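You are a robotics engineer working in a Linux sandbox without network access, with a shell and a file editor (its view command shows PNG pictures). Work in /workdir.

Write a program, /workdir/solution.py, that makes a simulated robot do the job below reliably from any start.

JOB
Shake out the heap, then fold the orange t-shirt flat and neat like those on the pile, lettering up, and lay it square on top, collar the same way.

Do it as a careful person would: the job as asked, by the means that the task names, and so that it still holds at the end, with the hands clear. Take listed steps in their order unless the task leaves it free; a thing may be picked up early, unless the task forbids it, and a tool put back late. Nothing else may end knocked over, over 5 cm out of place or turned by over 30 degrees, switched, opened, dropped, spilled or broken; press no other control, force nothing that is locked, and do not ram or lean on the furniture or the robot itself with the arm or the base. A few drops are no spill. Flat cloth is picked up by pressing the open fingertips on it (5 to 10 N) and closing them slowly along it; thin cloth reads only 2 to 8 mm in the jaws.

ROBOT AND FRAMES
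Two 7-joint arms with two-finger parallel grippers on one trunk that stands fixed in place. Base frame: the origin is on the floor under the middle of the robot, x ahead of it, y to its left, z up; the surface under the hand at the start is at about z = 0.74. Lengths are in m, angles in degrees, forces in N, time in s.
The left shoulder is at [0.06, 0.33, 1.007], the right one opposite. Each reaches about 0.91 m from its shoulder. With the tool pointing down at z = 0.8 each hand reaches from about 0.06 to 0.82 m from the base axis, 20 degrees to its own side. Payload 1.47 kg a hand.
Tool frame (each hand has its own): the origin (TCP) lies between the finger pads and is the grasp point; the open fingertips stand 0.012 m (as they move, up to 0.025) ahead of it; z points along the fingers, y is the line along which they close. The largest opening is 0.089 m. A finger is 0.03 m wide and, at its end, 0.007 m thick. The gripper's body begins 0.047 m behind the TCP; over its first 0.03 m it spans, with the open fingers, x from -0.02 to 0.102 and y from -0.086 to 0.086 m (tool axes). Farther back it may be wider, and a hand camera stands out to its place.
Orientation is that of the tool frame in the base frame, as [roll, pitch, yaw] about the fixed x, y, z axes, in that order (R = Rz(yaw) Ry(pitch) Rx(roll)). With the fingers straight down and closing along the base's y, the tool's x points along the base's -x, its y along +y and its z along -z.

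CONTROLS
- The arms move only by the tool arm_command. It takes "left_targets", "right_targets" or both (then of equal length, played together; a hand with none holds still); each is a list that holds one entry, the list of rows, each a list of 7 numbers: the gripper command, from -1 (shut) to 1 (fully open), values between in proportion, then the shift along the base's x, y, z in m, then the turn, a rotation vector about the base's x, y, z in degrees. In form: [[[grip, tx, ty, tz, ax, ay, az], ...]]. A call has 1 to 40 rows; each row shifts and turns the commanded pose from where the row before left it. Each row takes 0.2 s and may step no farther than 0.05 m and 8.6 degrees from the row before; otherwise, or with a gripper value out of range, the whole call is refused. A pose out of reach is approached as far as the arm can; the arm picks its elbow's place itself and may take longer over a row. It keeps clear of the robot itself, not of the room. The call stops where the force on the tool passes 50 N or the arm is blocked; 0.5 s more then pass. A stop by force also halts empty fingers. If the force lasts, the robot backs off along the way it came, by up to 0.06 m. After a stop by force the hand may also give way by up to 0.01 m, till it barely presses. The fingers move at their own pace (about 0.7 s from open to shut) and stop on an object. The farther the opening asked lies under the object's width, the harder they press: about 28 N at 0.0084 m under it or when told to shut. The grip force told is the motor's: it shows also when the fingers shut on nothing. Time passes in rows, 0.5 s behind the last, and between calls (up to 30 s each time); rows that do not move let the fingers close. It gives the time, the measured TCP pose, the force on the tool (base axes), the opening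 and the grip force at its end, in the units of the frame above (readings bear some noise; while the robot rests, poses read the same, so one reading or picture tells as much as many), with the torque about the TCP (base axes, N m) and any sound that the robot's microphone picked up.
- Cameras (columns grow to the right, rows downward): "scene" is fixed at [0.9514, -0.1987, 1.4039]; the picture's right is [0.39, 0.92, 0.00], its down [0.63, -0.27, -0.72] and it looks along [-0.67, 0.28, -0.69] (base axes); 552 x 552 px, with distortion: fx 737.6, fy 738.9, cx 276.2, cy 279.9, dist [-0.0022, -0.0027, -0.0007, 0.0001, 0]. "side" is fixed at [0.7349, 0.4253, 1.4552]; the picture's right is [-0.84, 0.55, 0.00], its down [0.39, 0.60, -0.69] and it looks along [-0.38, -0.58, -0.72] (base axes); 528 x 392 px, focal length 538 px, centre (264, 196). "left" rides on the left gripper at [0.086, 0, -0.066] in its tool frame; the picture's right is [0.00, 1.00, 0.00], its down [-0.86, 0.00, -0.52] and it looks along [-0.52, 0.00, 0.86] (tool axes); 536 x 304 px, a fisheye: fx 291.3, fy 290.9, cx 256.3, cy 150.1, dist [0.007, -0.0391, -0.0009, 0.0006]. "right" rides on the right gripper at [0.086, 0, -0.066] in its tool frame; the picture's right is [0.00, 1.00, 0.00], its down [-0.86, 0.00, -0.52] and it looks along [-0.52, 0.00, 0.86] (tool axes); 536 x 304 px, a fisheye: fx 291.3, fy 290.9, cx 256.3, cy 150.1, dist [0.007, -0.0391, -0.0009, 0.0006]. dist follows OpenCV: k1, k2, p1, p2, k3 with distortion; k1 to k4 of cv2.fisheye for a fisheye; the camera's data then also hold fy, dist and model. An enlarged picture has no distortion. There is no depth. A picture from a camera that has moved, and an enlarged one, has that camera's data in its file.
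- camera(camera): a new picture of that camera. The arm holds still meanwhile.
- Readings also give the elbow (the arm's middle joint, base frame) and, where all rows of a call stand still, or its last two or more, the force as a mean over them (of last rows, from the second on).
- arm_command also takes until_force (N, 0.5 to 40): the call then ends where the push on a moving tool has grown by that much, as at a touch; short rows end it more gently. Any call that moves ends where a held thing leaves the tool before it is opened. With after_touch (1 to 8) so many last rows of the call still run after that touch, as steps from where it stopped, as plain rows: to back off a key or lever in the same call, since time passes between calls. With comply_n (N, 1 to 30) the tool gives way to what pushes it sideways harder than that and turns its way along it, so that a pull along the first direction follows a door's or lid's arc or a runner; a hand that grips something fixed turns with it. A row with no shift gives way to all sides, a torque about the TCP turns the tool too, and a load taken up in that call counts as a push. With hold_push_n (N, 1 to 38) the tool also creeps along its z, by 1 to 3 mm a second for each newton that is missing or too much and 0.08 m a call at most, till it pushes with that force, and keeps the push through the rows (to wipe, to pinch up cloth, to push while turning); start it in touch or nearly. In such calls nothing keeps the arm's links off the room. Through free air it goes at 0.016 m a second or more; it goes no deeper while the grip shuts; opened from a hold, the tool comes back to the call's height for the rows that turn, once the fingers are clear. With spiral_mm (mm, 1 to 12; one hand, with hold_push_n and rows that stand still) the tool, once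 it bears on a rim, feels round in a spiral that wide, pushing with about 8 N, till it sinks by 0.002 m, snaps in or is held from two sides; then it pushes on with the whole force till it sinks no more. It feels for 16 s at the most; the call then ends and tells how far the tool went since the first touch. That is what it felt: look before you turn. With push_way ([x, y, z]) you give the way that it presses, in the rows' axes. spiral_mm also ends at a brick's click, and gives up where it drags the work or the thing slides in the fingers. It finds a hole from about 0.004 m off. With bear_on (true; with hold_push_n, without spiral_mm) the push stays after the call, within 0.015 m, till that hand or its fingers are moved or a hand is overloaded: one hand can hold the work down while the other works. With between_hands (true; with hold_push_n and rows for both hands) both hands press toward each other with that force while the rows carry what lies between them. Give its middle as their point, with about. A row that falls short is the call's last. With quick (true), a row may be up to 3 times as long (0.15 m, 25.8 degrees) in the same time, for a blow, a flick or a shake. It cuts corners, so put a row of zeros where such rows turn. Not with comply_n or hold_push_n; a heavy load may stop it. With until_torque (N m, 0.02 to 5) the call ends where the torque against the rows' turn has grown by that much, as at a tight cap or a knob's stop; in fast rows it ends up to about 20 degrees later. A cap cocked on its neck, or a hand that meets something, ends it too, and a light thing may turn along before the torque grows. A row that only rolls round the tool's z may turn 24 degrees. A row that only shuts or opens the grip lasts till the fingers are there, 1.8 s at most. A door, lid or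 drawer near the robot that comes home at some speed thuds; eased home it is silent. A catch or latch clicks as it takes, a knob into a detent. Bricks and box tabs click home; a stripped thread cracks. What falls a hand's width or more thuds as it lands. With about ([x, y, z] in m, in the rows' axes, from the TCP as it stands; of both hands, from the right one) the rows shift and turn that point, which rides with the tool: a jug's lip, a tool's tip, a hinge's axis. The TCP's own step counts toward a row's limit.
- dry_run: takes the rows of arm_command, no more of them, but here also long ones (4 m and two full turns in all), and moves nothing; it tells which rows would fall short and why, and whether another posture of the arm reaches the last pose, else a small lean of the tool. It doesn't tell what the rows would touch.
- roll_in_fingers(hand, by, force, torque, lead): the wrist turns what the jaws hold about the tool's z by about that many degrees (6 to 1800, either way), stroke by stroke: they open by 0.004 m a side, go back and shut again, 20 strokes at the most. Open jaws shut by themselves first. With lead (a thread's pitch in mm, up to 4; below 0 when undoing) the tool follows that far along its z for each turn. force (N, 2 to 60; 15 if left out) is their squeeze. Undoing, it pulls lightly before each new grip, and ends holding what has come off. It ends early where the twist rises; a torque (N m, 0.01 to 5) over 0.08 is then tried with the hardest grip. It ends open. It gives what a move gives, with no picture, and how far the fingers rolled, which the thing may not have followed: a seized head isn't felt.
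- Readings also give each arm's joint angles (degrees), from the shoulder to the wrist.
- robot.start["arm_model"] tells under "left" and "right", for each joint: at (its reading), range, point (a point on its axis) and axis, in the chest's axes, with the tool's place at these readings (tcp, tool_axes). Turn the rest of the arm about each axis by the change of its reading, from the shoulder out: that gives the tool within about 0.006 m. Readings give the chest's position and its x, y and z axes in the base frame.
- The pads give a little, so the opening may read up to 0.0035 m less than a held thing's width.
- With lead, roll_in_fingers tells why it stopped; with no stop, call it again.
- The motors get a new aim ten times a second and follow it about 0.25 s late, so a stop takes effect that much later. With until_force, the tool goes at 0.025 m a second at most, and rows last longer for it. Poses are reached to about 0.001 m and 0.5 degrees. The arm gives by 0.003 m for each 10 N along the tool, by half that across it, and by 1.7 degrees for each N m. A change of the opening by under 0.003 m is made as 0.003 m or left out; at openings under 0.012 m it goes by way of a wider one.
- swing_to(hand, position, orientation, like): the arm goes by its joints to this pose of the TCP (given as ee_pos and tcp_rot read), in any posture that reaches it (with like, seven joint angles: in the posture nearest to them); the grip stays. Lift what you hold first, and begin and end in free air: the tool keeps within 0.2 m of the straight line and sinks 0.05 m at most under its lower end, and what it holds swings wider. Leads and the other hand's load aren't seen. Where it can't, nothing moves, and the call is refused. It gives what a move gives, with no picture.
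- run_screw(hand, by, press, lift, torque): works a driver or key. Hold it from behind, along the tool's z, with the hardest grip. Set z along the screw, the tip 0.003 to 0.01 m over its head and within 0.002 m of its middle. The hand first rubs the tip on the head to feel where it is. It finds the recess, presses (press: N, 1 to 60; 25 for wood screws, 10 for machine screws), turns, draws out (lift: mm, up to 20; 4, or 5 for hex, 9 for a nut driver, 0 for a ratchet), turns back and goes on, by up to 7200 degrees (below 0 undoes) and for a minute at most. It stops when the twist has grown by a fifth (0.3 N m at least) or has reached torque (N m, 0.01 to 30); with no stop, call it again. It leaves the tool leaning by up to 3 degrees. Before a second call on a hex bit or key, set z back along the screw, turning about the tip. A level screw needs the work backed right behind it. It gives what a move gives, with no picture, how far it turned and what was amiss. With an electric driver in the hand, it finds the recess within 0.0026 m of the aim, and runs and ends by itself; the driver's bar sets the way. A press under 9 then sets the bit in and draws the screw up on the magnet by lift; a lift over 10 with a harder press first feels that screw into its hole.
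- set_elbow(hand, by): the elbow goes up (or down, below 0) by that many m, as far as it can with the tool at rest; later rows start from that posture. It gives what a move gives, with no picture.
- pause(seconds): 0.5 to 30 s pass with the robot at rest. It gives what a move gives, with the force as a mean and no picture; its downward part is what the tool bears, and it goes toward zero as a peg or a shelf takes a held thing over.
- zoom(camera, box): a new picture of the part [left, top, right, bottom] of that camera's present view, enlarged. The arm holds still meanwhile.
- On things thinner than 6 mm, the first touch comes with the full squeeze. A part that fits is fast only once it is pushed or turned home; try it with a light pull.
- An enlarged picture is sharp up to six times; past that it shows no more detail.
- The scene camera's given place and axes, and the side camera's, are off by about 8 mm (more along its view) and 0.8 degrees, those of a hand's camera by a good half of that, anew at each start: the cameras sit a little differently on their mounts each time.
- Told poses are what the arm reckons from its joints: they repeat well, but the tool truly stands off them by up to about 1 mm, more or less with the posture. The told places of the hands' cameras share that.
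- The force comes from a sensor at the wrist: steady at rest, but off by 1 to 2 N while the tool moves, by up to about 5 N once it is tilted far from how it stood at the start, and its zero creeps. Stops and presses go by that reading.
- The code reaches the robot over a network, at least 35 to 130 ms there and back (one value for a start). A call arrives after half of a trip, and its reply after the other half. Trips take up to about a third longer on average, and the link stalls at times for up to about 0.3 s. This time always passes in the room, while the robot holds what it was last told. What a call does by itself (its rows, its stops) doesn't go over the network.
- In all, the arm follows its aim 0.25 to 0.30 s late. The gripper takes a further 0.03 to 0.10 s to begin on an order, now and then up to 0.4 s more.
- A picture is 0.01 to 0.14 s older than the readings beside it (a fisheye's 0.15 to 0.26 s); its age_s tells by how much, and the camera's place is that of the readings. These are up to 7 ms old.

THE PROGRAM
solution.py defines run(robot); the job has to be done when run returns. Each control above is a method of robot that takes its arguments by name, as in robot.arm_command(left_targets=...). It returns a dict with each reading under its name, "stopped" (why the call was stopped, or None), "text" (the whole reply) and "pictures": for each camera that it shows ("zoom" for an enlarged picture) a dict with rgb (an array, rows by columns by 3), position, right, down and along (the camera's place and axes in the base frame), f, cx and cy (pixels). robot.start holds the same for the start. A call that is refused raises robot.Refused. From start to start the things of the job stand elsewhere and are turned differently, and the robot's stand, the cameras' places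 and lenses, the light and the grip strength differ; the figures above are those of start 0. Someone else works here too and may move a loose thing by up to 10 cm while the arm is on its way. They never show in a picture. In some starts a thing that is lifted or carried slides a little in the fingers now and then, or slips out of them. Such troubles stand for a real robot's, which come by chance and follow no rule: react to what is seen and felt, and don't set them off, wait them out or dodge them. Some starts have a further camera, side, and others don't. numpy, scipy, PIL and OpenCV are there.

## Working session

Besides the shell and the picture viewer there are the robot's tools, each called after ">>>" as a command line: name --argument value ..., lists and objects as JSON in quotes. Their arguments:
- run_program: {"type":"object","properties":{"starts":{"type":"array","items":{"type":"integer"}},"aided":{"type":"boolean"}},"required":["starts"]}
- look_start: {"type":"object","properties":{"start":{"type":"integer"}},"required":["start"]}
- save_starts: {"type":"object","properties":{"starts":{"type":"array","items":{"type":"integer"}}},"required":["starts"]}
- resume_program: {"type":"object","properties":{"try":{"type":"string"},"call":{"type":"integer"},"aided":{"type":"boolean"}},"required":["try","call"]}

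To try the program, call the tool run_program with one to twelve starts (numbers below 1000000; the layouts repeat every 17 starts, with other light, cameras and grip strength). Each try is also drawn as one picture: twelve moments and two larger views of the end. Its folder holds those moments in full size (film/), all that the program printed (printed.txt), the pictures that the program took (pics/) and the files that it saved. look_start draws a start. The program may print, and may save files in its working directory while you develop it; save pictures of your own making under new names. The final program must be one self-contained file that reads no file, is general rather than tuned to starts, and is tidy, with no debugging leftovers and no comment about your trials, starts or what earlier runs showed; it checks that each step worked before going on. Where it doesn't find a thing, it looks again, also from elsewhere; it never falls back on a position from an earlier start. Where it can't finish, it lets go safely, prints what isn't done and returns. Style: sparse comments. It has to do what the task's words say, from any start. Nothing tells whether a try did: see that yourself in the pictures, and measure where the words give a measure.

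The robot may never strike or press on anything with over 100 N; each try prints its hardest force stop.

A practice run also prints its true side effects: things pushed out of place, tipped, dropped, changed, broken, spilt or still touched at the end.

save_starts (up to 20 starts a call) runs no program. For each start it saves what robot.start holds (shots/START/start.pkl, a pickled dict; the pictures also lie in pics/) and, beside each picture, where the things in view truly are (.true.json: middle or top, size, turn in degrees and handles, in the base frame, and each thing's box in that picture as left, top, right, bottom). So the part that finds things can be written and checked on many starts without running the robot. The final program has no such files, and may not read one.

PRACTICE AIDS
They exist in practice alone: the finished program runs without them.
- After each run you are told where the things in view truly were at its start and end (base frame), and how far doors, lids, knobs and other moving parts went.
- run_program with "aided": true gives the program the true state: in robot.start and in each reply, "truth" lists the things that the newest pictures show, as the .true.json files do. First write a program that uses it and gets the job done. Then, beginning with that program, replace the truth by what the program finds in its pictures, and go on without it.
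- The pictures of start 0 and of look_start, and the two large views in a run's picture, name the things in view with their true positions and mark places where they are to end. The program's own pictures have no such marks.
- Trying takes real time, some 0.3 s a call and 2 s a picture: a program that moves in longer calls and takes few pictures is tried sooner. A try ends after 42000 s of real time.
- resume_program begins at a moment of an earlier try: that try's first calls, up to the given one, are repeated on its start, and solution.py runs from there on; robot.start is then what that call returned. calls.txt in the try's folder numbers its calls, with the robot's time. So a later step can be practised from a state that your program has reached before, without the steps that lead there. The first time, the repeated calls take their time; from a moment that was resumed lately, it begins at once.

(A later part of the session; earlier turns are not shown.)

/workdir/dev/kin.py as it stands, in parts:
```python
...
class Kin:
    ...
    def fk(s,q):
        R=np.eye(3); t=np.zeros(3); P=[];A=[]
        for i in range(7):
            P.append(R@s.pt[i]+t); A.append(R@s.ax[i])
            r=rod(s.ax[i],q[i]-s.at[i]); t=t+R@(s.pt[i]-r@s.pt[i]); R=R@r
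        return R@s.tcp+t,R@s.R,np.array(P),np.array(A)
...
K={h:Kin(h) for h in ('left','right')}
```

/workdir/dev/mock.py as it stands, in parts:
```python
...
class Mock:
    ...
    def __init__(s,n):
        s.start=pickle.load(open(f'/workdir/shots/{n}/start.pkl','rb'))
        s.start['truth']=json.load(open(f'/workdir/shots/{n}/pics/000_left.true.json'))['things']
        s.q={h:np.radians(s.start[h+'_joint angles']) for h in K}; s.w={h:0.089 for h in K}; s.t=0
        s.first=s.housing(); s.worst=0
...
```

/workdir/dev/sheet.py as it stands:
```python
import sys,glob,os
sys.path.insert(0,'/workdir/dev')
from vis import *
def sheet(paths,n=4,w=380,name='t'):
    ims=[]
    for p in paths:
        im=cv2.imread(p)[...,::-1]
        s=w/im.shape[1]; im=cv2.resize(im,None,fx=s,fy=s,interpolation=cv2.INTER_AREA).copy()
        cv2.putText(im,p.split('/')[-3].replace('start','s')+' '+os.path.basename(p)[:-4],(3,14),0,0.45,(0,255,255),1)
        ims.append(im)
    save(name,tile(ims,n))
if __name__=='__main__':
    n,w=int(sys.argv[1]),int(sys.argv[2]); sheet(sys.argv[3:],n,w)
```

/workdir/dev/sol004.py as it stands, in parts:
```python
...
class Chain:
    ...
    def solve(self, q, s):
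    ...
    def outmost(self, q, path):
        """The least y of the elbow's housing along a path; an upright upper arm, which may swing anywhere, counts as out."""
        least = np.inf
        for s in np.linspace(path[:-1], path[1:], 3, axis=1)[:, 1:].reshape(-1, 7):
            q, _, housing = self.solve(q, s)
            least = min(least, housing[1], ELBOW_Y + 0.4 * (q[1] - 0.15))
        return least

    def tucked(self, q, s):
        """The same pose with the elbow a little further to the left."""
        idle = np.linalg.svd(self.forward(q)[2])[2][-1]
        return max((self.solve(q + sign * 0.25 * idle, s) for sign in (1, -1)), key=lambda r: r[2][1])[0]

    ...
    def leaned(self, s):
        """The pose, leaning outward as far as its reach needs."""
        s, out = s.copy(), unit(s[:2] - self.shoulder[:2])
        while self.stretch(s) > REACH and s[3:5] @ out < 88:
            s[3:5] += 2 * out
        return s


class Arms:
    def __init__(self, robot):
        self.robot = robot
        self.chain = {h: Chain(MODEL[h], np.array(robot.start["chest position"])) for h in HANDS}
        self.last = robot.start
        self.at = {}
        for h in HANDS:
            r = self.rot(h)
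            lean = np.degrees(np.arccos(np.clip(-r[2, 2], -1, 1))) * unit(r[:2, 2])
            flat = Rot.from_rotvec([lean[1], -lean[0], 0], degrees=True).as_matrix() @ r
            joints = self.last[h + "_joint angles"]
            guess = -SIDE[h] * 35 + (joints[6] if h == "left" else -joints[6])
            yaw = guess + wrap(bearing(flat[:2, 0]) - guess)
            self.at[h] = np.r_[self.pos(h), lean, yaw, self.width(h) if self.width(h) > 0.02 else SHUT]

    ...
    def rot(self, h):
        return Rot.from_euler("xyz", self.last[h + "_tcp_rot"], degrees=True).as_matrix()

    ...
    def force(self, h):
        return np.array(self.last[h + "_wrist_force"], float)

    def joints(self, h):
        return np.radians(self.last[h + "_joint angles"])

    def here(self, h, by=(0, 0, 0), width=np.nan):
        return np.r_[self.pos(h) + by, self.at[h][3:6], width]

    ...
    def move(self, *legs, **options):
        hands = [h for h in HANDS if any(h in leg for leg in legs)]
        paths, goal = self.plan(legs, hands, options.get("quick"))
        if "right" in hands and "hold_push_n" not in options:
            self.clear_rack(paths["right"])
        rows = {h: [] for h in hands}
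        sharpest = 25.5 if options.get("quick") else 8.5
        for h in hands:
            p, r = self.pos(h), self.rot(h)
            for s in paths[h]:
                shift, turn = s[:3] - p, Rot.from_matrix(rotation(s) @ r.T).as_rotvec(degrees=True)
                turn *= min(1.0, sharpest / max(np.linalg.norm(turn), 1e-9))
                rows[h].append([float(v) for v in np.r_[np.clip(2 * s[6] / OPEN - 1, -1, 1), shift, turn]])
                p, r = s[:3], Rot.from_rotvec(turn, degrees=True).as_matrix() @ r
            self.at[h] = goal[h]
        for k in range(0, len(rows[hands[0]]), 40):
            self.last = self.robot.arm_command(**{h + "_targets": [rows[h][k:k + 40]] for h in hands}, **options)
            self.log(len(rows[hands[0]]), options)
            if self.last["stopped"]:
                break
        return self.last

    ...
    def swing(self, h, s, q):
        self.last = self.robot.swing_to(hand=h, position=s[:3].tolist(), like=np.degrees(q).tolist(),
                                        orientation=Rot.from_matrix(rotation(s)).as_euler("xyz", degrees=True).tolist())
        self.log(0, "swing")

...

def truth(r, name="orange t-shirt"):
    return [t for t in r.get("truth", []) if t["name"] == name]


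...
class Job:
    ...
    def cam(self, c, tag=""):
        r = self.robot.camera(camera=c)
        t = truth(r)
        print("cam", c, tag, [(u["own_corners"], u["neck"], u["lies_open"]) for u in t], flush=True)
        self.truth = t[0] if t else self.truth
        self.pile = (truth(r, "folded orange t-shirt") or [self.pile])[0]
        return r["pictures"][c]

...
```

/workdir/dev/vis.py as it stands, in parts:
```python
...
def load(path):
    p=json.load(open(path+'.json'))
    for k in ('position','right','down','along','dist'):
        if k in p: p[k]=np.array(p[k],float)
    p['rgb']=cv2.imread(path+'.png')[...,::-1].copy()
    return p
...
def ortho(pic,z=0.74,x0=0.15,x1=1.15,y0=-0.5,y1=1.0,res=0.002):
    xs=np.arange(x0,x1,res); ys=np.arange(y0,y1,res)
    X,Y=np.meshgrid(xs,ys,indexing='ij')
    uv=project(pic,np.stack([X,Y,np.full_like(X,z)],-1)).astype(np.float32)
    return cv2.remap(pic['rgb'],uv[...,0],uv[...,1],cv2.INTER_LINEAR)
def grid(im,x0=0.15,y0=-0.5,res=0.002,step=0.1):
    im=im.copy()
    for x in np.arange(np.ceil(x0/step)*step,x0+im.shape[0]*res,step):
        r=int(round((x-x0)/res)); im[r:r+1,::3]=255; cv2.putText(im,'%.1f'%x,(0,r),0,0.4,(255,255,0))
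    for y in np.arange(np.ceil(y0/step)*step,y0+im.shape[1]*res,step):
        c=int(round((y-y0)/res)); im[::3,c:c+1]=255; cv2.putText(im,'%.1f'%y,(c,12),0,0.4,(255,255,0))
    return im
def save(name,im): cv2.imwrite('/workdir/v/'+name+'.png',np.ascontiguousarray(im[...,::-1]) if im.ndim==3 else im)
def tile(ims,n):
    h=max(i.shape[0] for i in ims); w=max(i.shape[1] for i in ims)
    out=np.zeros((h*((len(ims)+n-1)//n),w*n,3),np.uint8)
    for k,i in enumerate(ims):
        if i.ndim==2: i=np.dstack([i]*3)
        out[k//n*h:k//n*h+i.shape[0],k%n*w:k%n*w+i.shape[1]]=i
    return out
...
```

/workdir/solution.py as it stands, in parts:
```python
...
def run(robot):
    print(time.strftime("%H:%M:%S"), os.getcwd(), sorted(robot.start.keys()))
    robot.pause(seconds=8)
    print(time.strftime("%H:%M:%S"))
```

```bash
cd /workdir; which gcc cc g++ clang tcc; python3 -c "import numba" 2>&1 | tail -1; cat > /tmp/t.py <<'EOF'
import json,glob,numpy as np,pickle
for n in range(17):
    th={}
    for f in sorted(glob.glob(f'shots/{n}/pics/*.true.json')):
        for t in json.load(open(f))['things']:
            th.setdefault((t['name'],round(t['centre'][2],2)),t)
    s=pickle.load(open(f'shots/{n}/start.pkl','rb')); c=s['pictures']['scene']
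    p=[t for k,t in th.items() if k[0].startswith('folded')]
    B=n in (6,7,8,9,11,14)
    edge=-0.32 if B else -0.27
    cam='cam %s along %s f %.0f %s side %d'%(np.round(c['position'],2),np.round(c['along'],2),c['f'],c['rgb'].shape[:2],'side' in s['pictures'])
    if not p: print(n,'none',cam); continue
    t=max(p,key=lambda t:t['centre'][2]); a=np.radians(t['yaw']+90); ax=np.array([np.cos(a),np.sin(a)]); l=np.array([-ax[1],ax[0]]); c0=np.array(t['centre'][:2])
    nr,fr=c0-0.122*ax-0.1075*l,c0+0.122*ax-0.1075*l
    print(n,'B' if B else 'A',c0,'%.0f'%(t['yaw']+90),'nr',nr.round(2),'fr',fr.round(2),'lane %.3f'%(min(nr[1],fr[1])-edge),'r %.3f'%np.linalg.norm(fr-[0.06,-0.33]),cam)
EOF
python3 /tmp/t.py; for d in runs/004_start*; do echo $d $(grep -m2 "^cam" $d/printed.txt | cut -c1-140); done; sed -n 1,30p runs/004_start9/printed.txt | cut -c1-200; cat dev/kin.py
```

```text
ModuleNotFoundError: No module named 'numba'
0 A [0.516 0.367] -2 nr [0.39 0.26] fr [0.63 0.26] lane 0.525 r 0.820 cam [ 0.95 -0.2   1.4 ] along [-0.67  0.28 -0.69] f 738 (552, 552) side 1
1 A [0.512 0.411] 6 nr [0.4  0.29] fr [0.64 0.32] lane 0.561 r 0.872 cam [0.94 0.01 1.46] along [-0.64 -0.02 -0.77] f 738 (552, 552) side 1
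2 none cam [ 0.74 -0.4   1.46] along [-0.36  0.62 -0.7 ] f 738 (552, 552) side 1
3 A [0.522 0.354] 5 nr [0.41 0.24] fr [0.65 0.26] lane 0.506 r 0.835 cam [ 0.97 -0.32  1.39] along [-0.68  0.37 -0.63] f 738 (552, 552) side 1
4 A [0.494 0.378] 22 nr [0.42 0.23] fr [0.65 0.32] lane 0.503 r 0.879 cam [ 0.79 -0.53  1.32] along [-0.44  0.73 -0.52] f 738 (552, 552) side 1
5 A [0.504 0.374] 19 nr [0.42 0.23] fr [0.65 0.31] lane 0.503 r 0.875 cam [ 0.73 -0.44  1.42] along [-0.37  0.65 -0.66] f 738 (552, 552) side 1
6 B [0.451 0.353] -26 nr [0.29 0.31] fr [0.51 0.2 ] lane 0.523 r 0.700 cam [ 0.8  -0.26  1.49] along [-0.54  0.32 -0.78] f 738 (552, 552) side 1
7 B [0.437 0.335] 1 nr [0.32 0.23] fr [0.56 0.23] lane 0.545 r 0.751 cam [ 0.85 -0.21  1.46] along [-0.6   0.21 -0.77] f 738 (552, 552) side 1
8 B [0.39 0.35] -3 nr [0.26 0.25] fr [0.51 0.24] lane 0.556 r 0.721 cam [0.88 0.29 1.38] along [-0.63 -0.44 -0.64] f 738 (552, 552) side 1
9 B [0.419 0.319] -15 nr [0.27 0.25] fr [0.51 0.18] lane 0.504 r 0.682 cam [0.89 0.16 1.43] along [-0.66 -0.21 -0.72] f 738 (552, 552) side 1
10 A [0.53  0.368] -6 nr [0.4  0.27] fr [0.64 0.25] lane 0.518 r 0.819 cam [0.88 0.61 1.71] along [-0.4  -0.58 -0.71] f 738 (552, 552) side 1
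11 B [0.435 0.34 ] 12 nr [0.34 0.21] fr [0.58 0.26] lane 0.529 r 0.784 cam [ 0.85 -0.33  1.4 ] along [-0.61  0.41 -0.68] f 738 (552, 552) side 1
12 A [0.456 0.394] -5 nr [0.33 0.3 ] fr [0.57 0.28] lane 0.546 r 0.791 cam [ 0.9  -0.45  1.29] along [-0.6   0.64 -0.48] f 738 (552, 552) side 1
13 A [0.473 0.382] 2 nr [0.35 0.27] fr [0.6  0.28] lane 0.540 r 0.813 cam [0.87 0.3  1.46] along [-0.56 -0.37 -0.74] f 738 (552, 552) side 1
14 B [0.428 0.335] -4 nr [0.3  0.24] fr [0.54 0.22] lane 0.539 r 0.731 cam [0.81 0.37 1.35] along [-0.53 -0.58 -0.62] f 738 (552, 552) side 1
15 A [0.449 0.393] 8 nr [0.34 0.27] fr [0.58 0.3 ] lane 0.540 r 0.823 cam [ 0.85 -0.4   1.42] along [-0.53  0.52 -0.67] f 735 (552, 552) side 1
16 A [0.464 0.328] -8 nr [0.33 0.24] fr [0.57 0.2 ] lane 0.475 r 0.739 cam [ 0.81 -0.48  1.4 ] along [-0.48  0.61 -0.63] f 696 (552, 552) side 1
runs/004_start0 cam left heap [([[0.64, 0.036, 0.742], [0.564, 0.017, 0.741], [0.542, 0.138, 0.741], [0.62, -0.033, 0.743]], [0.468, 0.093, 0.741], 0.17)] cam right before pinch [([[0.64, 0.036, 0.742], [0.565, 0.018, 0.742], [0.542, 0.138, 0.741], [0.622, -0.034, 0.741]], [0.468, 0.093, 0.742]
runs/004_start1 cam left heap [([[0.64, 0.035, 0.742], [0.564, 0.017, 0.741], [0.542, 0.138, 0.741], [0.62, -0.033, 0.743]], [0.468, 0.093, 0.741], 0.17)] cam right before pinch [([[0.64, 0.036, 0.742], [0.564, 0.017, 0.742], [0.542, 0.138, 0.741], [0.621, -0.034, 0.741]], [0.468, 0.092, 0.742]
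runs/004_start13 cam left heap [([[0.546, 0.13, 0.742], [0.576, 0.085, 0.742], [0.568, -0.048, 0.741], [0.495, 0.076, 0.745]], [0.551, 0.028, 0.798], 0.17)] cam right before pinch [([[0.546, 0.13, 0.742], [0.576, 0.085, 0.742], [0.57, -0.045, 0.741], [0.495, 0.076, 0.745]], [0.551, 0.027, 0.797],
runs/004_start16 cam left heap [([[0.546, 0.13, 0.742], [0.576, 0.086, 0.742], [0.568, -0.047, 0.741], [0.495, 0.076, 0.745]], [0.551, 0.028, 0.798], 0.17)] cam right before pinch [([[0.546, 0.13, 0.742], [0.576, 0.086, 0.742], [0.568, -0.047, 0.741], [0.495, 0.076, 0.745]], [0.551, 0.027, 0.796]
runs/004_start2 cam left heap [([[0.64, 0.035, 0.742], [0.564, 0.017, 0.741], [0.542, 0.138, 0.741], [0.62, -0.033, 0.743]], [0.468, 0.093, 0.741], 0.17)]
runs/004_start3 cam left heap [([[0.64, 0.035, 0.742], [0.564, 0.017, 0.741], [0.542, 0.138, 0.741], [0.62, -0.033, 0.743]], [0.468, 0.093, 0.741], 0.17)] cam right before pinch [([[0.64, 0.036, 0.742], [0.564, 0.017, 0.742], [0.542, 0.138, 0.741], [0.621, -0.033, 0.74]], [0.468, 0.093, 0.742],
runs/004_start4 cam left heap [([[0.64, 0.035, 0.742], [0.564, 0.017, 0.741], [0.542, 0.138, 0.741], [0.62, -0.033, 0.743]], [0.468, 0.093, 0.741], 0.17)] cam right before pinch [([[0.64, 0.036, 0.742], [0.564, 0.017, 0.742], [0.542, 0.138, 0.741], [0.621, -0.034, 0.741]], [0.468, 0.093, 0.742]
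runs/004_start5 cam left heap [([[0.64, 0.036, 0.742], [0.564, 0.017, 0.741], [0.542, 0.138, 0.741], [0.62, -0.033, 0.743]], [0.468, 0.093, 0.741], 0.17)] cam right before pinch [([[0.64, 0.036, 0.742], [0.564, 0.017, 0.742], [0.542, 0.138, 0.741], [0.621, -0.033, 0.74]], [0.468, 0.093, 0.742],
runs/004_start6 cam left heap [([[0.446, 0.015, 0.742], [0.522, 0.033, 0.741], [0.544, -0.088, 0.741], [0.466, 0.083, 0.743]], [0.618, -0.043, 0.741], 0.17) cam right before pinch [([[0.446, 0.015, 0.742], [0.522, 0.033, 0.741], [0.544, -0.088, 0.741], [0.47, 0.082, 0.74]], [0.618, -0.042, 0.742]
runs/004_start7 cam left heap [([[0.446, 0.015, 0.742], [0.522, 0.033, 0.741], [0.544, -0.088, 0.741], [0.466, 0.083, 0.743]], [0.618, -0.043, 0.741], 0.17) cam right before pinch [([[0.446, 0.015, 0.742], [0.522, 0.033, 0.741], [0.544, -0.088, 0.741], [0.469, 0.082, 0.74]], [0.618, -0.042, 0.742
runs/004_start8 cam left heap [([[0.446, 0.015, 0.742], [0.522, 0.033, 0.741], [0.544, -0.088, 0.741], [0.466, 0.083, 0.743]], [0.618, -0.043, 0.741], 0.17) cam right before pinch [([[0.446, 0.015, 0.742], [0.522, 0.033, 0.741], [0.544, -0.088, 0.741], [0.468, 0.083, 0.74]], [0.618, -0.042, 0.742
runs/004_start9 cam left heap [([[0.446, 0.015, 0.742], [0.522, 0.033, 0.741], [0.544, -0.088, 0.741], [0.466, 0.083, 0.743]], [0.618, -0.043, 0.741], 0.17) cam right before pinch [([[0.446, 0.015, 0.742], [0.522, 0.033, 0.741], [0.544, -0.088, 0.741], [0.469, 0.082, 0.74]], [0.618, -0.043, 0.741
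[01:35:03 t=1.4 rows=3 {'quick': True}] stop=None
    l p=[0.4499, 0.2198, 1.1498] err=0.000 w=0.0889 f=[-0.2, 0.1, -0.1] q=[31, -12, -13, 99, -3, 93, -111]
    r p=[0.5801, -0.1196, 1.0113] err=0.001 w=0.0889 f=[-0.1, 0.4, -0.2] q=[68, 28, -60, 87, 24, 79, -154]
      housing y -0.307 foreseen 0.000
[01:35:11 t=4.7 rows=0 swing] stop=None
    l p=[0.45, 0.2202, 1.1501] err=0.000 w=0.0889 f=[-0.2, -0.1, 0.0] q=[31, -12, -13, 99, -3, 93, -112]
    r p=[0.5801, -0.18, 1.1] err=0.106 w=0.0889 f=[-0.1, 0.1, 0.1] q=[68, 30, -75, 77, 29, 94, -22]
      housing y -0.306 foreseen 0.000
[01:35:17 t=7.0 rows=7 {'quick': True}] stop=None
    l p=[0.5198, -0.0008, 1.3297] err=0.001 w=0.0889 f=[0.4, -0.1, 0.1] q=[41, 11, 4, 54, -22, 88, 41]
    r p=[0.6398, -0.2804, 1.12] err=0.000 w=0.0889 f=[0.2, 0.5, 0.5] q=[38, 39, -66, 54, 36, 105, -22]
      housing y -0.336 foreseen -0.331
cam left heap [([[0.446, 0.015, 0.742], [0.522, 0.033, 0.741], [0.544, -0.088, 0.741], [0.466, 0.083, 0.743]], [0.618, -0.043, 0.741], 0.17)]
tip [0.422 0.08 ] [-0.85596393  0.51703555]
[01:35:48 t=9.6 rows=8 {'quick': True}] stop=None
    l p=[0.5502, 0.2399, 1.1706] err=0.001 w=0.0889 f=[0.2, -0.2, 0.1] q=[19, -2, -15, 90, 15, 83, 121]
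    r p=[0.44, 0.0696, 0.7693] err=0.001 w=0.0455 f=[0.3, 0.6, 4.7] q=[100, 58, -66, 104, 61, 62, 41]
      housing y -0.114 foreseen -0.316
cam right before pinch [([[0.446, 0.015, 0.742], [0.522, 0.033, 0.741], [0.544, -0.088, 0.741], [0.469, 0.082, 0.74]], [0.618, -0.043, 0.741], 0.17)]
[01:39:35 t=12.6 rows=6 {'hold_push_n': 7}] stop=None
    l p=[0.5501, 0.24, 1.1705] err=0.001 w=0.0889 f=[0.0, 0.2, 0.2] q=[19, -2, -15, 90, 15, 83, 121]
    r p=[0.4407, 0.0709, 0.7711] err=0.002 w=0.0088 f=[0.5, 0.9, 6.6] q=[100, 58, -66, 105, 61, 61, 41]
      housing y -0.115 foreseen -0.316
PINCH {'right': 0.0088}
[01:42:34 t=16.4 rows=14 {'quick': True}] stop=None
    l p=[0.5503, 0.2402, 1.1703] err=0.000 w=0.0889 f=[0.1, 0.3, 0.1] q=[18, -2, -15, 90, 15, 83, 121]
    r p=[0.6487, 0.0588, 1.3965] err=0.004 w=0.0079 f=[-0.6, -1.1, -0.8] q=[72, 32, -73, 52, 51, 52, -10]
      housing y -0.288 foreseen -0.288
cam left hang [([[0.692, 0.1, 1.144], [0.64, 0.067, 1.0], [0.718, 0.064, 0.995], [0.685, 0.081, 1.388]], [0.684, 0.121, 1.184], 0.09)]
cam scene  [([[0.699, 0.097, 1.144], [0.669, 0.056, 0.998], [0.74, 0.062, 0.996], [0.685, 0.081, 1.387]], [0.684, 0.119, 1.184], 0.09)]
import pickle, numpy as np
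from scipy.spatial.transform import Rotation as Rot
from scipy.optimize import least_squares
S=pickle.load(open('/workdir/shots/0/start.pkl','rb'))
CH=np.array([0,0,1.007])
def rod(a,t):
    K=np.array([[0,-a[2],a[1]],[a[2],0,-a[0]],[-a[1],a[0],0]])
    return np.eye(3)+np.sin(t)*K+(1-np.cos(t))*K@K
class Kin:
    def __init__(s,h):
        m=S['arm_model'][h]; s.at=np.radians(m['at']); s.rng=np.radians(m['range']); s.pt=np.array(m['point'])+CH
        s.ax=np.array(m['axis']); s.ax/=np.linalg.norm(s.ax,axis=1)[:,None]; s.tcp=np.array(m['tcp'])+CH; s.R=np.array(m['tool_axes']).T
    def fk(s,q):
        R=np.eye(3); t=np.zeros(3); P=[];A=[]
        for i in range(7):
            P.append(R@s.pt[i]+t); A.append(R@s.ax[i])
            r=rod(s.ax[i],q[i]-s.at[i]); t=t+R@(s.pt[i]-r@s.pt[i]); R=R@r
        return R@s.tcp+t,R@s.R,np.array(P),np.array(A)
    def ik(s,p,R,q0,it=60,wq=None):
        q=np.array(q0,float)
        for _ in range(it):
            x,Rx,P,A=s.fk(q)
            e=np.r_[p-x,0.3*Rot.from_matrix(R@Rx.T).as_rotvec()]
            if np.linalg.norm(e)<1e-4: break
            J=np.vstack([np.cross(A,x-P).T,0.3*A.T])
            free=np.ones(7,bool)
            for _ in range(3):
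                Jf=J*free
                d=Jf.T@np.linalg.solve(Jf@Jf.T+1e-4*np.eye(6),e)
                hit=((q+d<s.rng[:,0])|(q+d>s.rng[:,1]))&free
                if not hit.any(): break
                free&=~hit
            d*=min(1,0.25/max(abs(d).max(),1e-9))
            q=np.clip(q+d,s.rng[:,0],s.rng[:,1])
        return q,np.linalg.norm(e)
K={h:Kin(h) for h in ('left','right')}which: no gcc in (/usr/local/sbin:/usr/local/bin:/usr/sbin:/usr/bin:/sbin:/bin)
which: no cc in (/usr/local/sbin:/usr/local/bin:/usr/sbin:/usr/bin:/sbin:/bin)
which: no g++ in (/usr/local/sbin:/usr/local/bin:/usr/sbin:/usr/bin:/sbin:/bin)
which: no clang in (/usr/local/sbin:/usr/local/bin:/usr/sbin:/usr/bin:/sbin:/bin)
which: no tcc in (/usr/local/sbin:/usr/local/bin:/usr/sbin:/usr/bin:/sbin:/bin)
```

```bash
cd /workdir; cat > dev/replay4.py <<'EOF'
import re,glob,sys,os,pickle,json,ast,io,contextlib,numpy as np
sys.path.insert(0,'/workdir/dev')
from kin import *; import vis, sol004
class Done(Exception): pass
class Replay:
    def __init__(s,n):
        d=f'/workdir/runs/004_start{n}'; s.start=pickle.load(open(f'/workdir/shots/{n}/start.pkl','rb'))
        s.start['truth']=json.load(open(f'/workdir/shots/{n}/pics/000_left.true.json'))['things']
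        s.pile=[t for t in s.start['truth'] if t['name'].startswith('folded')]
        L=open(d+'/printed.txt').read().splitlines(); s.arm=[]; s.cams=[]
        for i,l in enumerate(L):
            m=re.match(r'\[\S+ t=(\S+) rows=(\d+) (.*)\] stop=(.*)',l)
            if m:
                r={'clock':float(m[1]),'stopped':None if m[4]=='None' else m[4],'text':''}
                for h,k in (('left',1),('right',2)):
                    g=re.match(r'\s+. p=(\[.*?\]) err=\S+ w=(\S+) f=(\[.*?\]) q=(\[.*?\])',L[i+k])
                    q=eval(g[4]); r.update({h+'_ee_pos':eval(g[1]),h+'_width':float(g[2]),h+'_wrist_force':eval(g[3]),h+'_joint angles':q,h+'_tcp_rot':Rot.from_matrix(K[h].fk(np.radians(q))[1]).as_euler('xyz',degrees=True)})
                s.arm.append(r)
            if l.startswith('cam '): s.cams.append(eval(l[l.index('['):]))
        s.pics=[p[:-4] for p in sorted(glob.glob(d+'/pics/*.png')) if '/000_' not in p]
        s.last=s.start; s.data=[]
    def step(s,kind,k):
        if not s.arm: raise Done
        r=s.arm.pop(0); s.data.append((kind,k,{a:b for a,b in s.last.items() if a!='pictures'},r)); s.last=r; return r
    def arm_command(s,**k): return s.step('arm',k)
    def swing_to(s,**k): return s.step('swing',k)
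    def camera(s,camera):
        if not s.cams: raise Done
        t=[{'name':'orange t-shirt','own_corners':c,'corners':c,'neck':n,'lies_open':o} for c,n,o in s.cams.pop(0)]
        return {'pictures':{camera:vis.load(s.pics.pop(0))},'truth':t+s.pile}
    def zoom(s,**k): s.pics.pop(0)
out=[]
for n in (0,1,3,4,5,6,7,8,9,13,16):
    os.environ['N']=str(n); r=Replay(n)
    log=open(f'/workdir/runs/004_start{n}/calls.txt').read()
    def clear(a,path):
        if r.arm and 'swing' in [l for l in log.splitlines() if 'arm_command' in l or 'swing' in l][len(r.data)]:
            ch=a.chain['right']; here=ch.leaned(a.here('right')); q=a.joints('right'); best=(ch.outmost(q,[here]+path),q)
            for _ in range(10):
                q=ch.tucked(q,here); best=max(best,(ch.outmost(q,[here]+path),q),key=lambda b:b[0])
                if best[0]>-0.35: break
            a.swing('right',here,best[1])
    sol004.Arms.clear_rack=clear
    try:
        with contextlib.redirect_stdout(io.StringIO()): sol004.run(r)
    except Exception as e: print(n,repr(e))
    print(n,len(r.data),len(r.arm)); out+=[(n,)+d for d in r.data]
pickle.dump(out,open('/workdir/dev/calls4.pkl','wb'))
EOF
time python3 dev/replay4.py
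```

```text
0 ValueError('attempt to get argmax of an empty sequence')
0 19 0
1 31 0
3 Done()
3 28 0
4 31 0
5 43 0
6 26 0
7 25 0
8 Done()
8 29 0
9 46 0
13 35 0
16 38 0
real	0m10.504s
user	0m9.584s
sys	0m0.803s
```

```bash
cd /workdir; cat > dev/fitik.py <<'EOF'
import pickle,sys,numpy as np
sys.path.insert(0,'/workdir/dev')
from kin import *
D=pickle.load(open('/workdir/dev/calls4.pkl','rb'))
def jac(k,q):
    x,R,P,A=k.fk(q); return x,R,np.vstack([np.cross(A,x-P).T,0.3*A.T]),P,A
def swivel(k,q):
    x,R,P,A=k.fk(q); u=P[4]-P[0]; u/=np.linalg.norm(u); e=P[3]-P[0]; e-=u*(e@u); up=np.array([0,0,1.])-u*u[2]; up/=np.linalg.norm(up); l=np.cross(up,u)
    return np.degrees(np.arctan2(e@l,e@up))
def sim(h,q,rows,W=np.ones(7),sub=4,null=None):
    k=K[h]; p,R,_,_=k.fk(q)
    for r in rows:
        for j in range(sub):
            p=p+r[1:4]/sub; R=Rot.from_rotvec(r[4:]/sub,degrees=True).as_matrix()@R
            for it in range(3):
                x,Rx,J,P,A=jac(k,q); e=np.r_[p-x,0.3*Rot.from_matrix(R@Rx.T).as_rotvec()]
                Jw=J*W; d=W*(Jw.T@np.linalg.solve(Jw@Jw.T+1e-5*np.eye(6),e))
                if null is not None and it==0:
                    n=np.linalg.svd(J)[2][-1]; d=d+n*(n@null(q))/sub
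                q=np.clip(q+d*min(1,0.2/max(abs(d).max(),1e-9)),*k.rng.T)
    return q
S=[]
for n,kind,a,r0,r1 in D:
    if kind!='arm' or r1['stopped'] or 'hold_push_n' in a: continue
    for h in K:
        if h+'_targets' in a: S.append((n,h,np.radians(r0[h+'_joint angles']),np.array(a[h+'_targets'][0]),np.radians(r1[h+'_joint angles']),r1['clock']-r0['clock']))
if __name__=='__main__':
  for n,h,q0,rows,q1,dt in S:
    if h=='right' and n in (9,16):
        q=sim(h,q0,rows); k=K[h]
        print(n,len(rows),'%.1f'%dt,np.degrees(q0).round().astype(int),np.degrees(q1).round().astype(int),'sw %.0f -> real %.0f pred %.0f'%(swivel(k,q0),swivel(k,q1),swivel(k,q)))
EOF
time python3 dev/fitik.py
```

```text
9 3 1.4 [  81  -29  -50  126  -22   75 -139] [  68   28  -60   87   24   79 -154] sw -28 -> real 27 pred 29
9 7 2.3 [ 68  30 -75  77  29  94 -22] [ 38  39 -66  54  36 105 -22] sw 37 -> real 45 pred 45
9 8 2.6 [ 38  39 -66  54  36 105 -22] [100  58 -66 104  61  62  41] sw 45 -> real 51 pred 49
9 14 3.8 [100  58 -66 105  61  61  41] [ 72  32 -73  52  51  52 -10] sw 51 -> real 45 pred 45
9 8 2.6 [ 72  32 -73  52  51  52 -10] [ 100   23 -100  112   24   74  -32] sw 45 -> real 27 pred 26
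9 15 3.7 [ 99  23 -99 111  23  74 -32] [  82   41 -108   83   58  102  109] sw 27 -> real 60 pred 59
9 10 2.8 [  82   40 -108   83   58  102  109] [ 88  60 -57  88  55  63 -41] sw 58 -> real 47 pred 46
9 7 2.0 [ 88  59 -57  88  54  63 -41] [ 48  34 -77  53  44  89 -41] sw 46 -> real 49 pred 48
9 5 1.7 [ 46  33 -76  52  44  90 -42] [ 48  33 -76  54  43  88 -40] sw 47 -> real 47 pred 48
9 7 2.2 [ 48  33 -76  54  43  88 -40] [ 115   40 -111  135   41   67  -52] sw 47 -> real 42 pred 40
9 8 2.6 [ 115   40 -111  135   41   67  -52] [ 114   40 -100  135   45   63  -46] sw 42 -> real 42 pred 42
9 7 3.0 [ 114   40 -100  135   45   63  -46] [ 49  28 -68  51  36  82 -99] sw 42 -> real 39 pred 36
9 5 1.6 [  40   26  -65   50   34   84 -107] [  40   27  -65   49   34   85 -106] sw 36 -> real 37 pred 38
9 12 3.2 [  44   31  -76   50   43   86 -109] [ 133   43 -105  169   64   46 -130] sw 47 -> real 41 pred 39
9 4 2.7 [ 133   43 -105  169   64   46 -130] [ 131   51 -122  158   47   64 -126] sw 41 -> real 47 pred 46
9 4 1.9 [ 131   51 -122  158   47   64 -126] [ 41  46 -81  54  48 109 -26] sw 47 -> real 60 pred 60
9 7 4.4 [ 41  46 -81  54  48 109 -26] [-61  10  68 113 -11  64 -42] sw 60 -> real -10 pred 35
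9 5 2.6 [-46   7  52 114  -6  62 -75] [-23  19  47  55 -20  77 -36] sw -6 -> real -21 pred -23
9 3 5.4 [ 46  22 -59  55  27  78 -56] [ 34  23 -57  51  28  82 -64] sw 28 -> real 29 pred 32
9 5 2.5 [ 34  23 -57  51  28  82 -64] [ 35  24 -60  51  29  83 -64] sw 29 -> real 32 pred 31
9 12 4.0 [ 41  29 -76  52  41  86 -69] [ 128   40 -110  171   61   44  -94] sw 44 -> real 37 pred 37
9 4 2.6 [ 128   40 -110  171   61   44  -94] [ 126   51 -125  160   45   64  -89] sw 37 -> real 45 pred 44
9 4 1.8 [ 126   51 -125  160   45   64  -89] [ 41  42 -75  56  42 106 -25] sw 45 -> real 52 pred 53
9 7 2.7 [ 41  42 -75  56  42 106 -25] [131  78 -86 124  83  80 107] sw 52 -> real 77 pred 81
9 9 3.4 [130  78 -86 124  83  80 107] [ 52  29 -78  55  41  82  -8] sw 77 -> real 44 pred 47
9 5 1.7 [ 48  29 -76  53  42  84 -10] [ 50  29 -77  54  41  82  -9] sw 44 -> real 44 pred 43
9 16 5.0 [ 50  29 -77  54  41  82  -9] [ 143   44 -107  169   64   47  -24] sw 44 -> real 42 pred 41
9 4 2.6 [ 143   44 -107  169   64   47  -24] [ 140   51 -123  158   46   64  -20] sw 42 -> real 46 pred 46
9 4 2.0 [ 140   51 -123  158   46   64  -20] [ 38  37 -63  55  33 103 -21] sw 46 -> real 41 pred 42
16 3 2.0 [  19  -30    6  121    3   89 -156] [  17   19    6   69   -2   92 -137] sw 5 -> real -2 pred -3
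16 7 2.0 [ 68  30 -75  77  29  94 -22] [ 38  38 -66  54  36 104 -21] sw 37 -> real 44 pred 45
16 8 3.2 [ 38  38 -66  54  36 104 -21] [ 63  50 -44  93  41  54 -82] sw 44 -> real 32 pred 31
16 14 3.8 [ 63  50 -44  93  41  54 -82] [ 71  28 -64  54  43  48  -9] sw 32 -> real 36 pred 39
16 7 2.8 [ 70  35 -78  49  58  57 -11] [  96   28 -102  103   28   84  -36] sw 52 -> real 35 pred 36
16 15 4.5 [  96   29 -102  103   28   84  -36] [  79   44 -111   82   62  106  107] sw 36 -> real 65 pred 66
16 6 2.2 [  79   44 -111   82   62  105  107] [ 82  76 -73  73  72  78  40] sw 65 -> real 68 pred 67
16 8 3.3 [ 82  76 -73  73  72  78  40] [ 50  43 -95  52  62  96  60] sw 68 -> real 69 pred 69
16 5 1.6 [ 47  42 -93  51  61  97  58] [ 48  42 -93  51  61  96  59] sw 67 -> real 67 pred 67
16 6 1.9 [ 48  42 -93  51  61  96  59] [ 104   64 -110  133   58   86   39] sw 67 -> real 69 pred 69
16 8 2.6 [ 104   64 -110  133   58   86   39] [ 107   66 -103  132   64   83   45] sw 69 -> real 70 pred 71
16 7 3.1 [ 107   66 -103  132   64   83   45] [ 58  40 -90  50  61  85  35] sw 70 -> real 63 pred 63
16 5 2.4 [ 52  36 -89  51  56  88  27] [ 52  36 -89  50  55  88  28] sw 59 -> real 59 pred 59
16 12 3.3 [ 52  36 -89  50  55  88  28] [125  60 -92 155  75  64   8] sw 59 -> real 60 pred 59
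16 4 2.7 [125  60 -92 155  75  64   8] [ 121   58 -107  145   58   73   12] sw 60 -> real 60 pred 60
16 4 2.0 [ 121   58 -107  145   58   73   12] [ 40  40 -71  55  40 105 -24] sw 60 -> real 48 pred 49
16 6 2.2 [ 40  40 -71  55  40 105 -24] [124  38 -87 152  62  45 -44] sw 48 -> real 38 pred 36
16 8 2.7 [124  38 -87 152  62  44 -44] [ 49  26 -66  53  33  80 -93] sw 38 -> real 36 pred 37
16 5 1.9 [ 42  26 -64  50  33  84 -97] [ 47  24 -66  56  31  79 -97] sw 36 -> real 33 pred 34
real	0m2.054s
user	0m2.189s
sys	0m0.056s
```

```bash
cd /workdir; cat > /tmp/t.py <<'EOF'
import sys; sys.path.insert(0,'/workdir/dev')
from fitik import *
for n,h,q0,rows,q1,dt in S:
    q=sim(h,q0,rows); k=K[h]; e=swivel(k,q)-swivel(k,q1)
    if abs(e)>5: print(n,h,len(rows),'%.1f'%dt,np.degrees(q0).round().astype(int),np.degrees(q1).round().astype(int),np.degrees(q).round().astype(int),'sw %.0f -> real %.0f pred %.0f'%(swivel(k,q0),swivel(k,q1),swivel(k,q)))
print(len(S))
for n,kind,a,r0,r1 in D:
    if kind=='swing': print(n,'swing',r0['right_joint angles'],np.round(a['like']).astype(int),r1['right_joint angles'],'%.1f'%(r1['clock']-r0['clock']))
for n,kind,a,r0,r1 in D:
    if n==16 and r1['stopped'] and 'until_force' not in a:
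        print(r1['stopped'],r0['right_joint angles'],r1['right_joint angles'],r1['right_ee_pos'],r1['clock']-r0['clock'])
        q=np.radians(r0['right_joint angles'])
        for r in np.array(a['right_targets'][0]):
            q=sim('right',q,[r]); x,R,P,A=K['right'].fk(q); print(x.round(2),np.degrees(q).round(),(P[3]-0.12*A[3]).round(2))
EOF
python3 /tmp/t.py | cut -c1-200
```

```text
0 left 7 0.8 [ 40 -20 -20 102  -7  96  -4] [ 40 -14 -20  86  -5 107  -6] [ 26  20 -31  55  13  81 -37] sw 12 -> real 9 pred -14
1 right 7 2.3 [ 71  30 -66  53  46  49  -9] [ 105   13 -103  101   13   83  -25] [ 113    8 -107  101    8   81  -20] sw 39 -> real 16 pred 10
4 right 8 2.6 [ 72  31 -69  53  49  50 -11] [ 102   19 -101  105   19   79  -29] [ 105   15 -102  106   15   77  -25] sw 41 -> real 23 pred 18
5 right 12 3.4 [ 50  28 -68  51  37  82  -1] [134  27 -98 159  49  36  -9] [ 137   21 -102  160   42   31   -2] sw 39 -> real 27 pred 20
6 left 4 1.4 [17 48  4 23 -2 25 28] [18 47  0 22 -2 21 29] [18 42  1 29 -2 19 29] sw -4 -> real -179 pred 1
6 left 5 2.9 [18 47  0 22 -2 21 29] [ 43  10   2  55 -21  86  40] [ 45  44 -11  -3 -11 114  31] sw -179 -> real 1 pred 168
7 left 6 2.2 [ 30  10  18  57 -24  87  42] [ 30  17  20  76 -18  78  38] [ 34  53  21  76 -20  55  30] sw 5 -> real 7 pred 17
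8 left 7 1.3 [ 5 45  1 52  0 85 73] [ 4 37 -1 23  0 90 73] [  6 -13   2 138   1  55  76] sw 1 -> real -8 pred -1
8 right 7 1.3 [ 46  31 -68  53  37  87 -51] [ 38  40 -61  54  41  82 -53] [ 123   29 -115  137   30   60  -56] sw 41 -> real 42 pred 29
8 left 12 3.0 [ 14  27  29  51 -17  52 -27] [ 23  61  17  22 -25  16 -32] [ 34  18  23 131 -13  32  -1] sw 17 -> real -163 pred 7
8 right 12 3.0 [ 60  28 -68  55  38  72  20] [11 41  8 50 -7 18 34] [143  18 -93 155  36  31  33] sw 38 -> real -6 pred 18
8 right 4 2.3 [11 41  8 50 -7 18 34] [14 52  4 26 -8 18 35] [15 61  3 14 -3 18 30] sw -6 -> real -3 pred 177
9 left 7 4.4 [ 23  12  28  54 -28  89  43] [ 32  17  29  74 -23  83  95] [ 53  55  22  70 -21  58 161] sw 9 -> real 10 pred 18
9 right 7 4.4 [ 41  46 -81  54  48 109 -26] [-61  10  68 113 -11  64 -42] [  72   38  -67  134   55   44 -119] sw 60 -> real -10 pred 35
13 right 12 3.4 [ 51  32 -79  50  46  85 -56] [124  48 -91 156  69  53 -76] [125  39 -93 157  62  46 -72] sw 49 -> real 48 pred 39
418
0 swing [66, 25, -57, 85, 21, 81, -152] [ 69  32 -78  76  32  95 -24] [68, 30, -75, 77, 29, 94, -22] 4.2
1 swing [47, 19, -31, 80, 10, 84, -144] [ 69  32 -78  76  32  95 -24] [68, 30, -74, 77, 28, 94, -22] 3.3
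1 swing [46, 27, -61, 49, 33, 82, -87] [ 52  34 -82  49  50  86 -92] [52, 32, -77, 50, 45, 84, -90] 2.1
3 swing [21, 18, 1, 73, 0, 89, -138] [ 69  32 -78  76  32  95 -24] [68, 30, -74, 76, 29, 94, -22] 3.0
3 swing [44, 27, -60, 54, 30, 84, -47] [ 47  35 -79  51  47  91 -52] [45, 31, -68, 52, 38, 87, -49] 1.0
3 swing [49, 26, -66, 52, 35, 78, -72] [ 53  30 -76  53  43  79 -74] [49, 26, -66, 52, 34, 78, -71] 1.5
4 swing [21, 18, 1, 76, 0, 86, -138] [ 69  32 -78  76  32  95 -24] [68, 30, -74, 76, 29, 94, -22] 3.1
4 swing [50, 25, -70, 55, 34, 80, -71] [ 51  30 -79  53  43  84 -74] [50, 28, -74, 54, 39, 82, -72] 1.0
5 swing [34, 20, -16, 68, 6, 93, -141] [ 69  32 -78  76  32  95 -24] [67, 29, -74, 76, 28, 94, -22] 3.2
5 swing [49, 26, -64, 52, 34, 80, 0] [ 51  30 -74  51  42  83  -3] [50, 28, -68, 51, 37, 82, -1] 2.0
5 swing [139, 35, -116, 149, 39, 55, -7] [ 129   50 -109  147   53   66  -17] [129, 51, -109, 147, 53, 66, -17] 1.2
6 swing [68, 28, -61, 85, 24, 81, -154] [ 69  32 -78  76  32  95 -24] [68, 30, -75, 76, 29, 94, -22] 3.3
7 swing [56, 22, -44, 78, 15, 86, -147] [ 69  32 -78  76  32  95 -24] [68, 30, -74, 76, 28, 94, -22] 3.3
8 swing [67, 28, -61, 81, 24, 85, -154] [ 69  32 -78  76  32  95 -24] [69, 30, -76, 77, 29, 94, -22] 3.3
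9 swing [68, 28, -60, 87, 24, 79, -154] [ 69  32 -78  76  32  95 -24] [68, 30, -75, 77, 29, 94, -22] 3.3
9 swing [40, 27, -65, 49, 34, 85, -106] [  44   30  -76   50   42   86 -109] [44, 31, -76, 50, 43, 86, -109] 1.2
9 swing [-64, 13, 72, 114, -13, 63, -69] [-47   7  53 114  -6  62 -75] [-46, 7, 52, 114, -6, 62, -75] 2.1
9 swing [-23, 19, 47, 55, -20, 77, -36] [ 47  24 -63  55  30  79 -57] [46, 22, -59, 55, 27, 78, -56] 3.0
9 swing [35, 24, -60, 51, 29, 83, -64] [ 41  31 -80  51  45  87 -70] [41, 29, -76, 52, 41, 86, -69] 2.1
13 swing [38, 17, -20, 86, 6, 78, -142] [ 69  32 -78  76  32  95 -24] [68, 30, -74, 76, 29, 94, -22] 3.9
13 swing [70, 29, -64, 53, 44, 49, -9] [ 70  37 -82  48  62  59 -12] [70, 36, -78, 48, 59, 58, -11] 1.3
16 swing [17, 19, 6, 69, -2, 92, -137] [ 69  32 -78  76  32  95 -24] [68, 30, -75, 77, 29, 94, -22] 3.9
16 swing [71, 28, -64, 54, 43, 48, -9] [ 71  37 -81  48  62  59 -11] [70, 35, -78, 49, 58, 57, -11] 1.3
16 swing [47, 24, -66, 56, 31, 79, -97] [ 49  28 -75  54  40  83 -99] [48, 26, -71, 54, 36, 82, -98] 1.0
16 swing [82, -17, -63, 119, -18, 71, -66] [ 11  -8   1 121   0  67 -78] [83, -14, -64, 117, -14, 72, -69] 1.0
16 swing [82, -16, -63, 118, -15, 71, -67] [ 10  -8   2 120   0  68 -78] [80, -16, -61, 118, -15, 71, -67] 1.1
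stopped in row 10 (right hand): the arm was blocked (forearm on something outside); the commanded pose is now the measured one [48, 26, -71, 54, 36, 82, -98] [82, -17, -63, 119, -18, 71, -66] [0.4827,
[ 0.77 -0.26  1.28] [  37.   36.  -65.   50.   46.   67. -100.] [ 0.2  -0.35  1.3 ]
[ 0.86 -0.26  1.26] [  32.   45.  -58.   50.   58.   40. -108.] [ 0.25 -0.34  1.27]
[ 0.8  -0.26  1.23] [  36.   40.  -63.   53.   48.   61. -102.] [ 0.22 -0.34  1.28]
[ 0.74 -0.26  1.2 ] [  36.   38.  -63.   51.   42.   80. -100.] [ 0.21 -0.34  1.29]
[ 0.68 -0.26  1.17] [ 38.  36. -64.  52.  38.  94. -99.] [ 0.2  -0.34  1.29]
[ 0.63 -0.26  1.13] [ 40.  36. -64.  55.  33. 104. -99.] [ 0.2  -0.34  1.29]
[ 0.58 -0.26  1.09] [ 67.  23. -76.  85.  22.  89. -98.] [ 0.14 -0.34  1.32]
[ 0.52 -0.26  1.04] [ 105.   13. -103.  108.   13.   76.  -92.] [ 0.1  -0.38  1.32]
[ 0.47 -0.26  0.98] [ 120.   26. -119.  125.   24.   70. -100.] [ 0.04 -0.33  1.33]
[ 0.42 -0.26  0.92] [ 127.   32. -121.  139.   31.   62. -104.] [ 0.02 -0.31  1.32]
[ 0.38 -0.26  0.86] [ 133.   34. -120.  152.   37.   53. -107.] [ 0.01 -0.3   1.32]
[ 0.33 -0.26  0.77] [ 133.   24. -108.  164.   47.   33. -109.] [ 0.07 -0.32  1.33]
stopped (right hand): the arm was blocked (forearm on something outside); the commanded pose is now the measured one [82, -17, -63, 119, -18, 71, -66] [83, -14, -64, 117, -14, 72, -69] [0.4895, -0.237Traceback (most recent call last):
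  File "/tmp/t.py", line 13, in <module>
    for r in np.array(a['right_targets'][0]):
                      ~^^^^^^^^^^^^^^^^^
KeyError: 'right_targets'
```

```bash
cd /workdir; python3 dev/sheet.py 7 250 $(for n in 0 1 3 4 5 6 7 8 9 13 16; do ls runs/004_start$n/pics/*zoom.png | tail -n +2; done); grep -h -B4 "robot's body" runs/004_start*/printed.txt | cut -c1-220 | head -30
```

```text
[01:57:00 t=34.2 rows=6 {'hold_push_n': 7}] stop=None
    l p=[0.4187, 0.2406, 1.1684] err=0.005 w=0.0077 f=[0.2, 0.2, -0.7] q=[40, -20, -20, 102, -7, 96, -4]
    r p=[0.4295, 0.1888, 0.8755] err=0.002 w=0.0445 f=[0.2, 0.1, -0.2] q=[97, 65, -77, 76, 63, 84, 57]
      housing y -0.100 foreseen -0.226
    ! right hand out of reach, approached as far as the arm can: row 1 (row 1: the arm would meet the robot's body; short by 0.0 m and 3.0 degrees)
[01:57:43 t=35.5 rows=1 {'hold_push_n': 7}] stop=None
    l p=[0.4186, 0.2407, 1.1684] err=0.005 w=0.0077 f=[0.2, 0.0, -0.6] q=[40, -20, -20, 102, -7, 96, -4]
    r p=[0.4296, 0.1888, 0.8759] err=0.000 w=0.0000 f=[0.1, 0.0, -0.2] q=[97, 65, -77, 76, 63, 84, 56]
      housing y -0.100 foreseen -0.226
    ! right hand out of reach, approached as far as the arm can: row 1 (row 1: the arm would meet the robot's body; short by 0.0 m and 2.0 degrees)
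```

View /workdir/v/t.png

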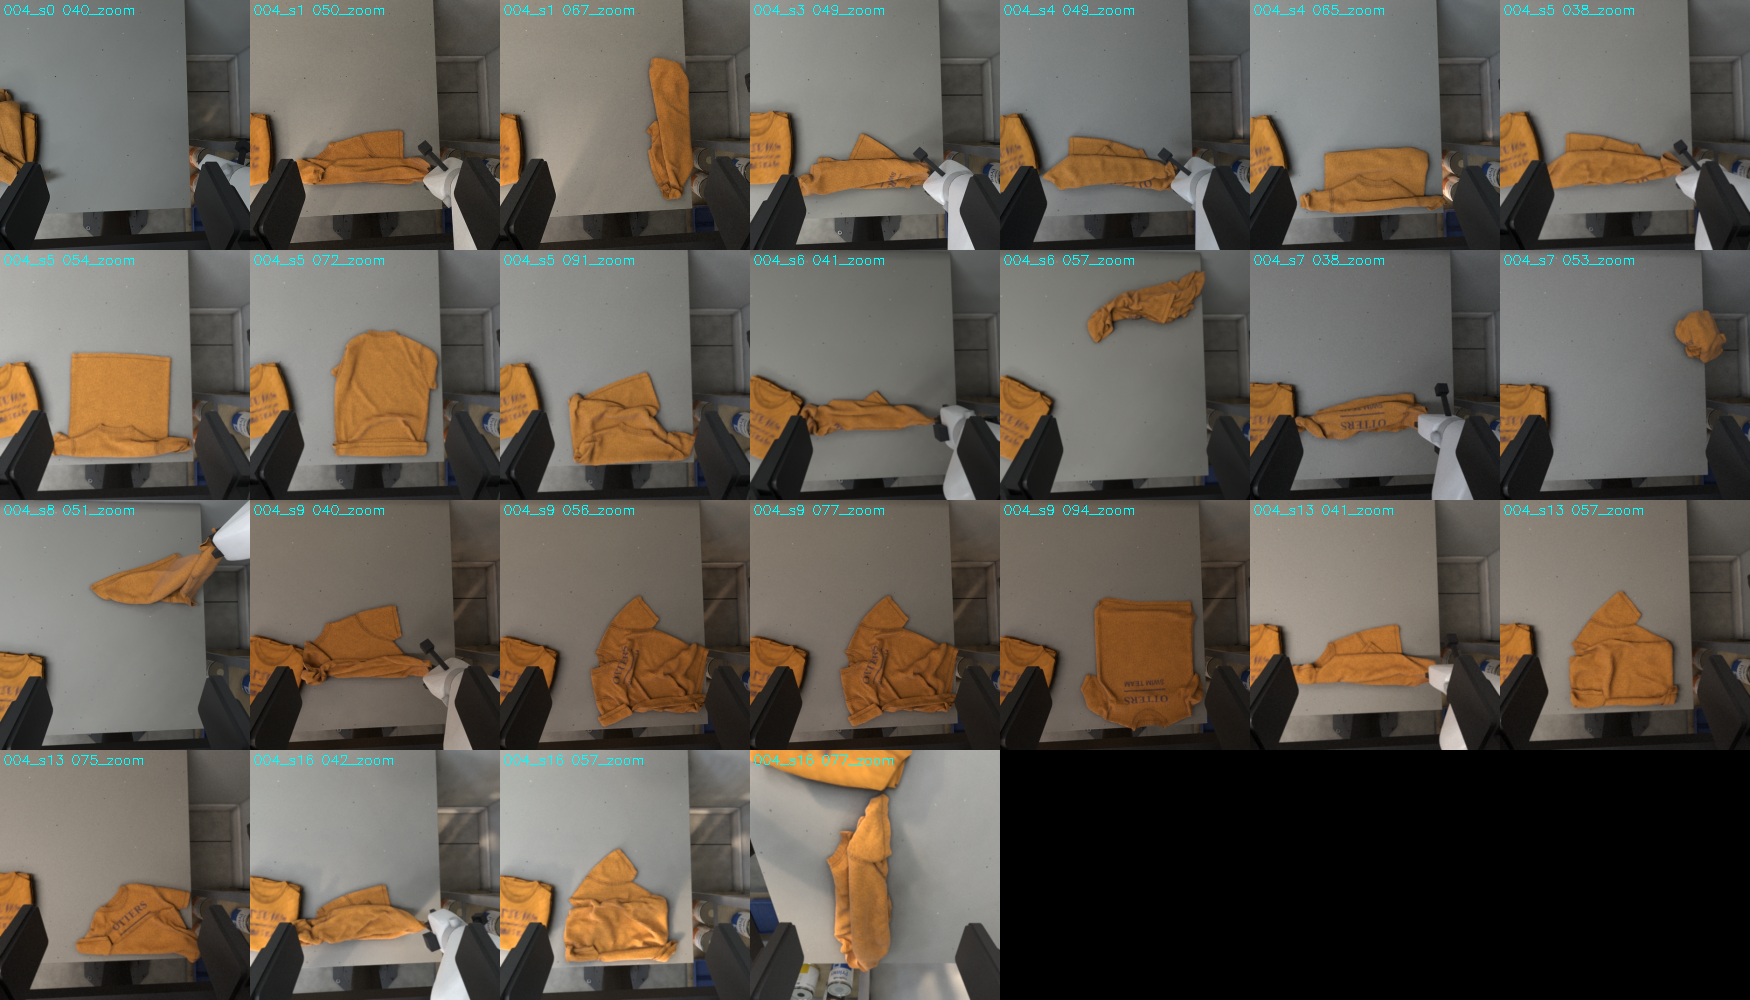

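```bash
cd /workdir; cat > /tmp/t.py <<'EOF'
import sys; sys.path.insert(0,'/workdir/dev')
from vis import *
ims=[]
for n in (0,2,4,6,9,10,13,16):
    p=load(f'shots/{n}/pics/000_left'); ims.append(grid(ortho(p,0.781,0.2,0.8,0.0,0.7,0.0017),0.2,0.0,0.0017))
save('a',tile(ims,4))
ims=[load(f'runs/004_start{n}/pics/005_left')['rgb'] for n in (0,2,4,6,9,16)]
save('b',tile(ims,3))
EOF
python3 /tmp/t.py
```

```text
(no output)
```

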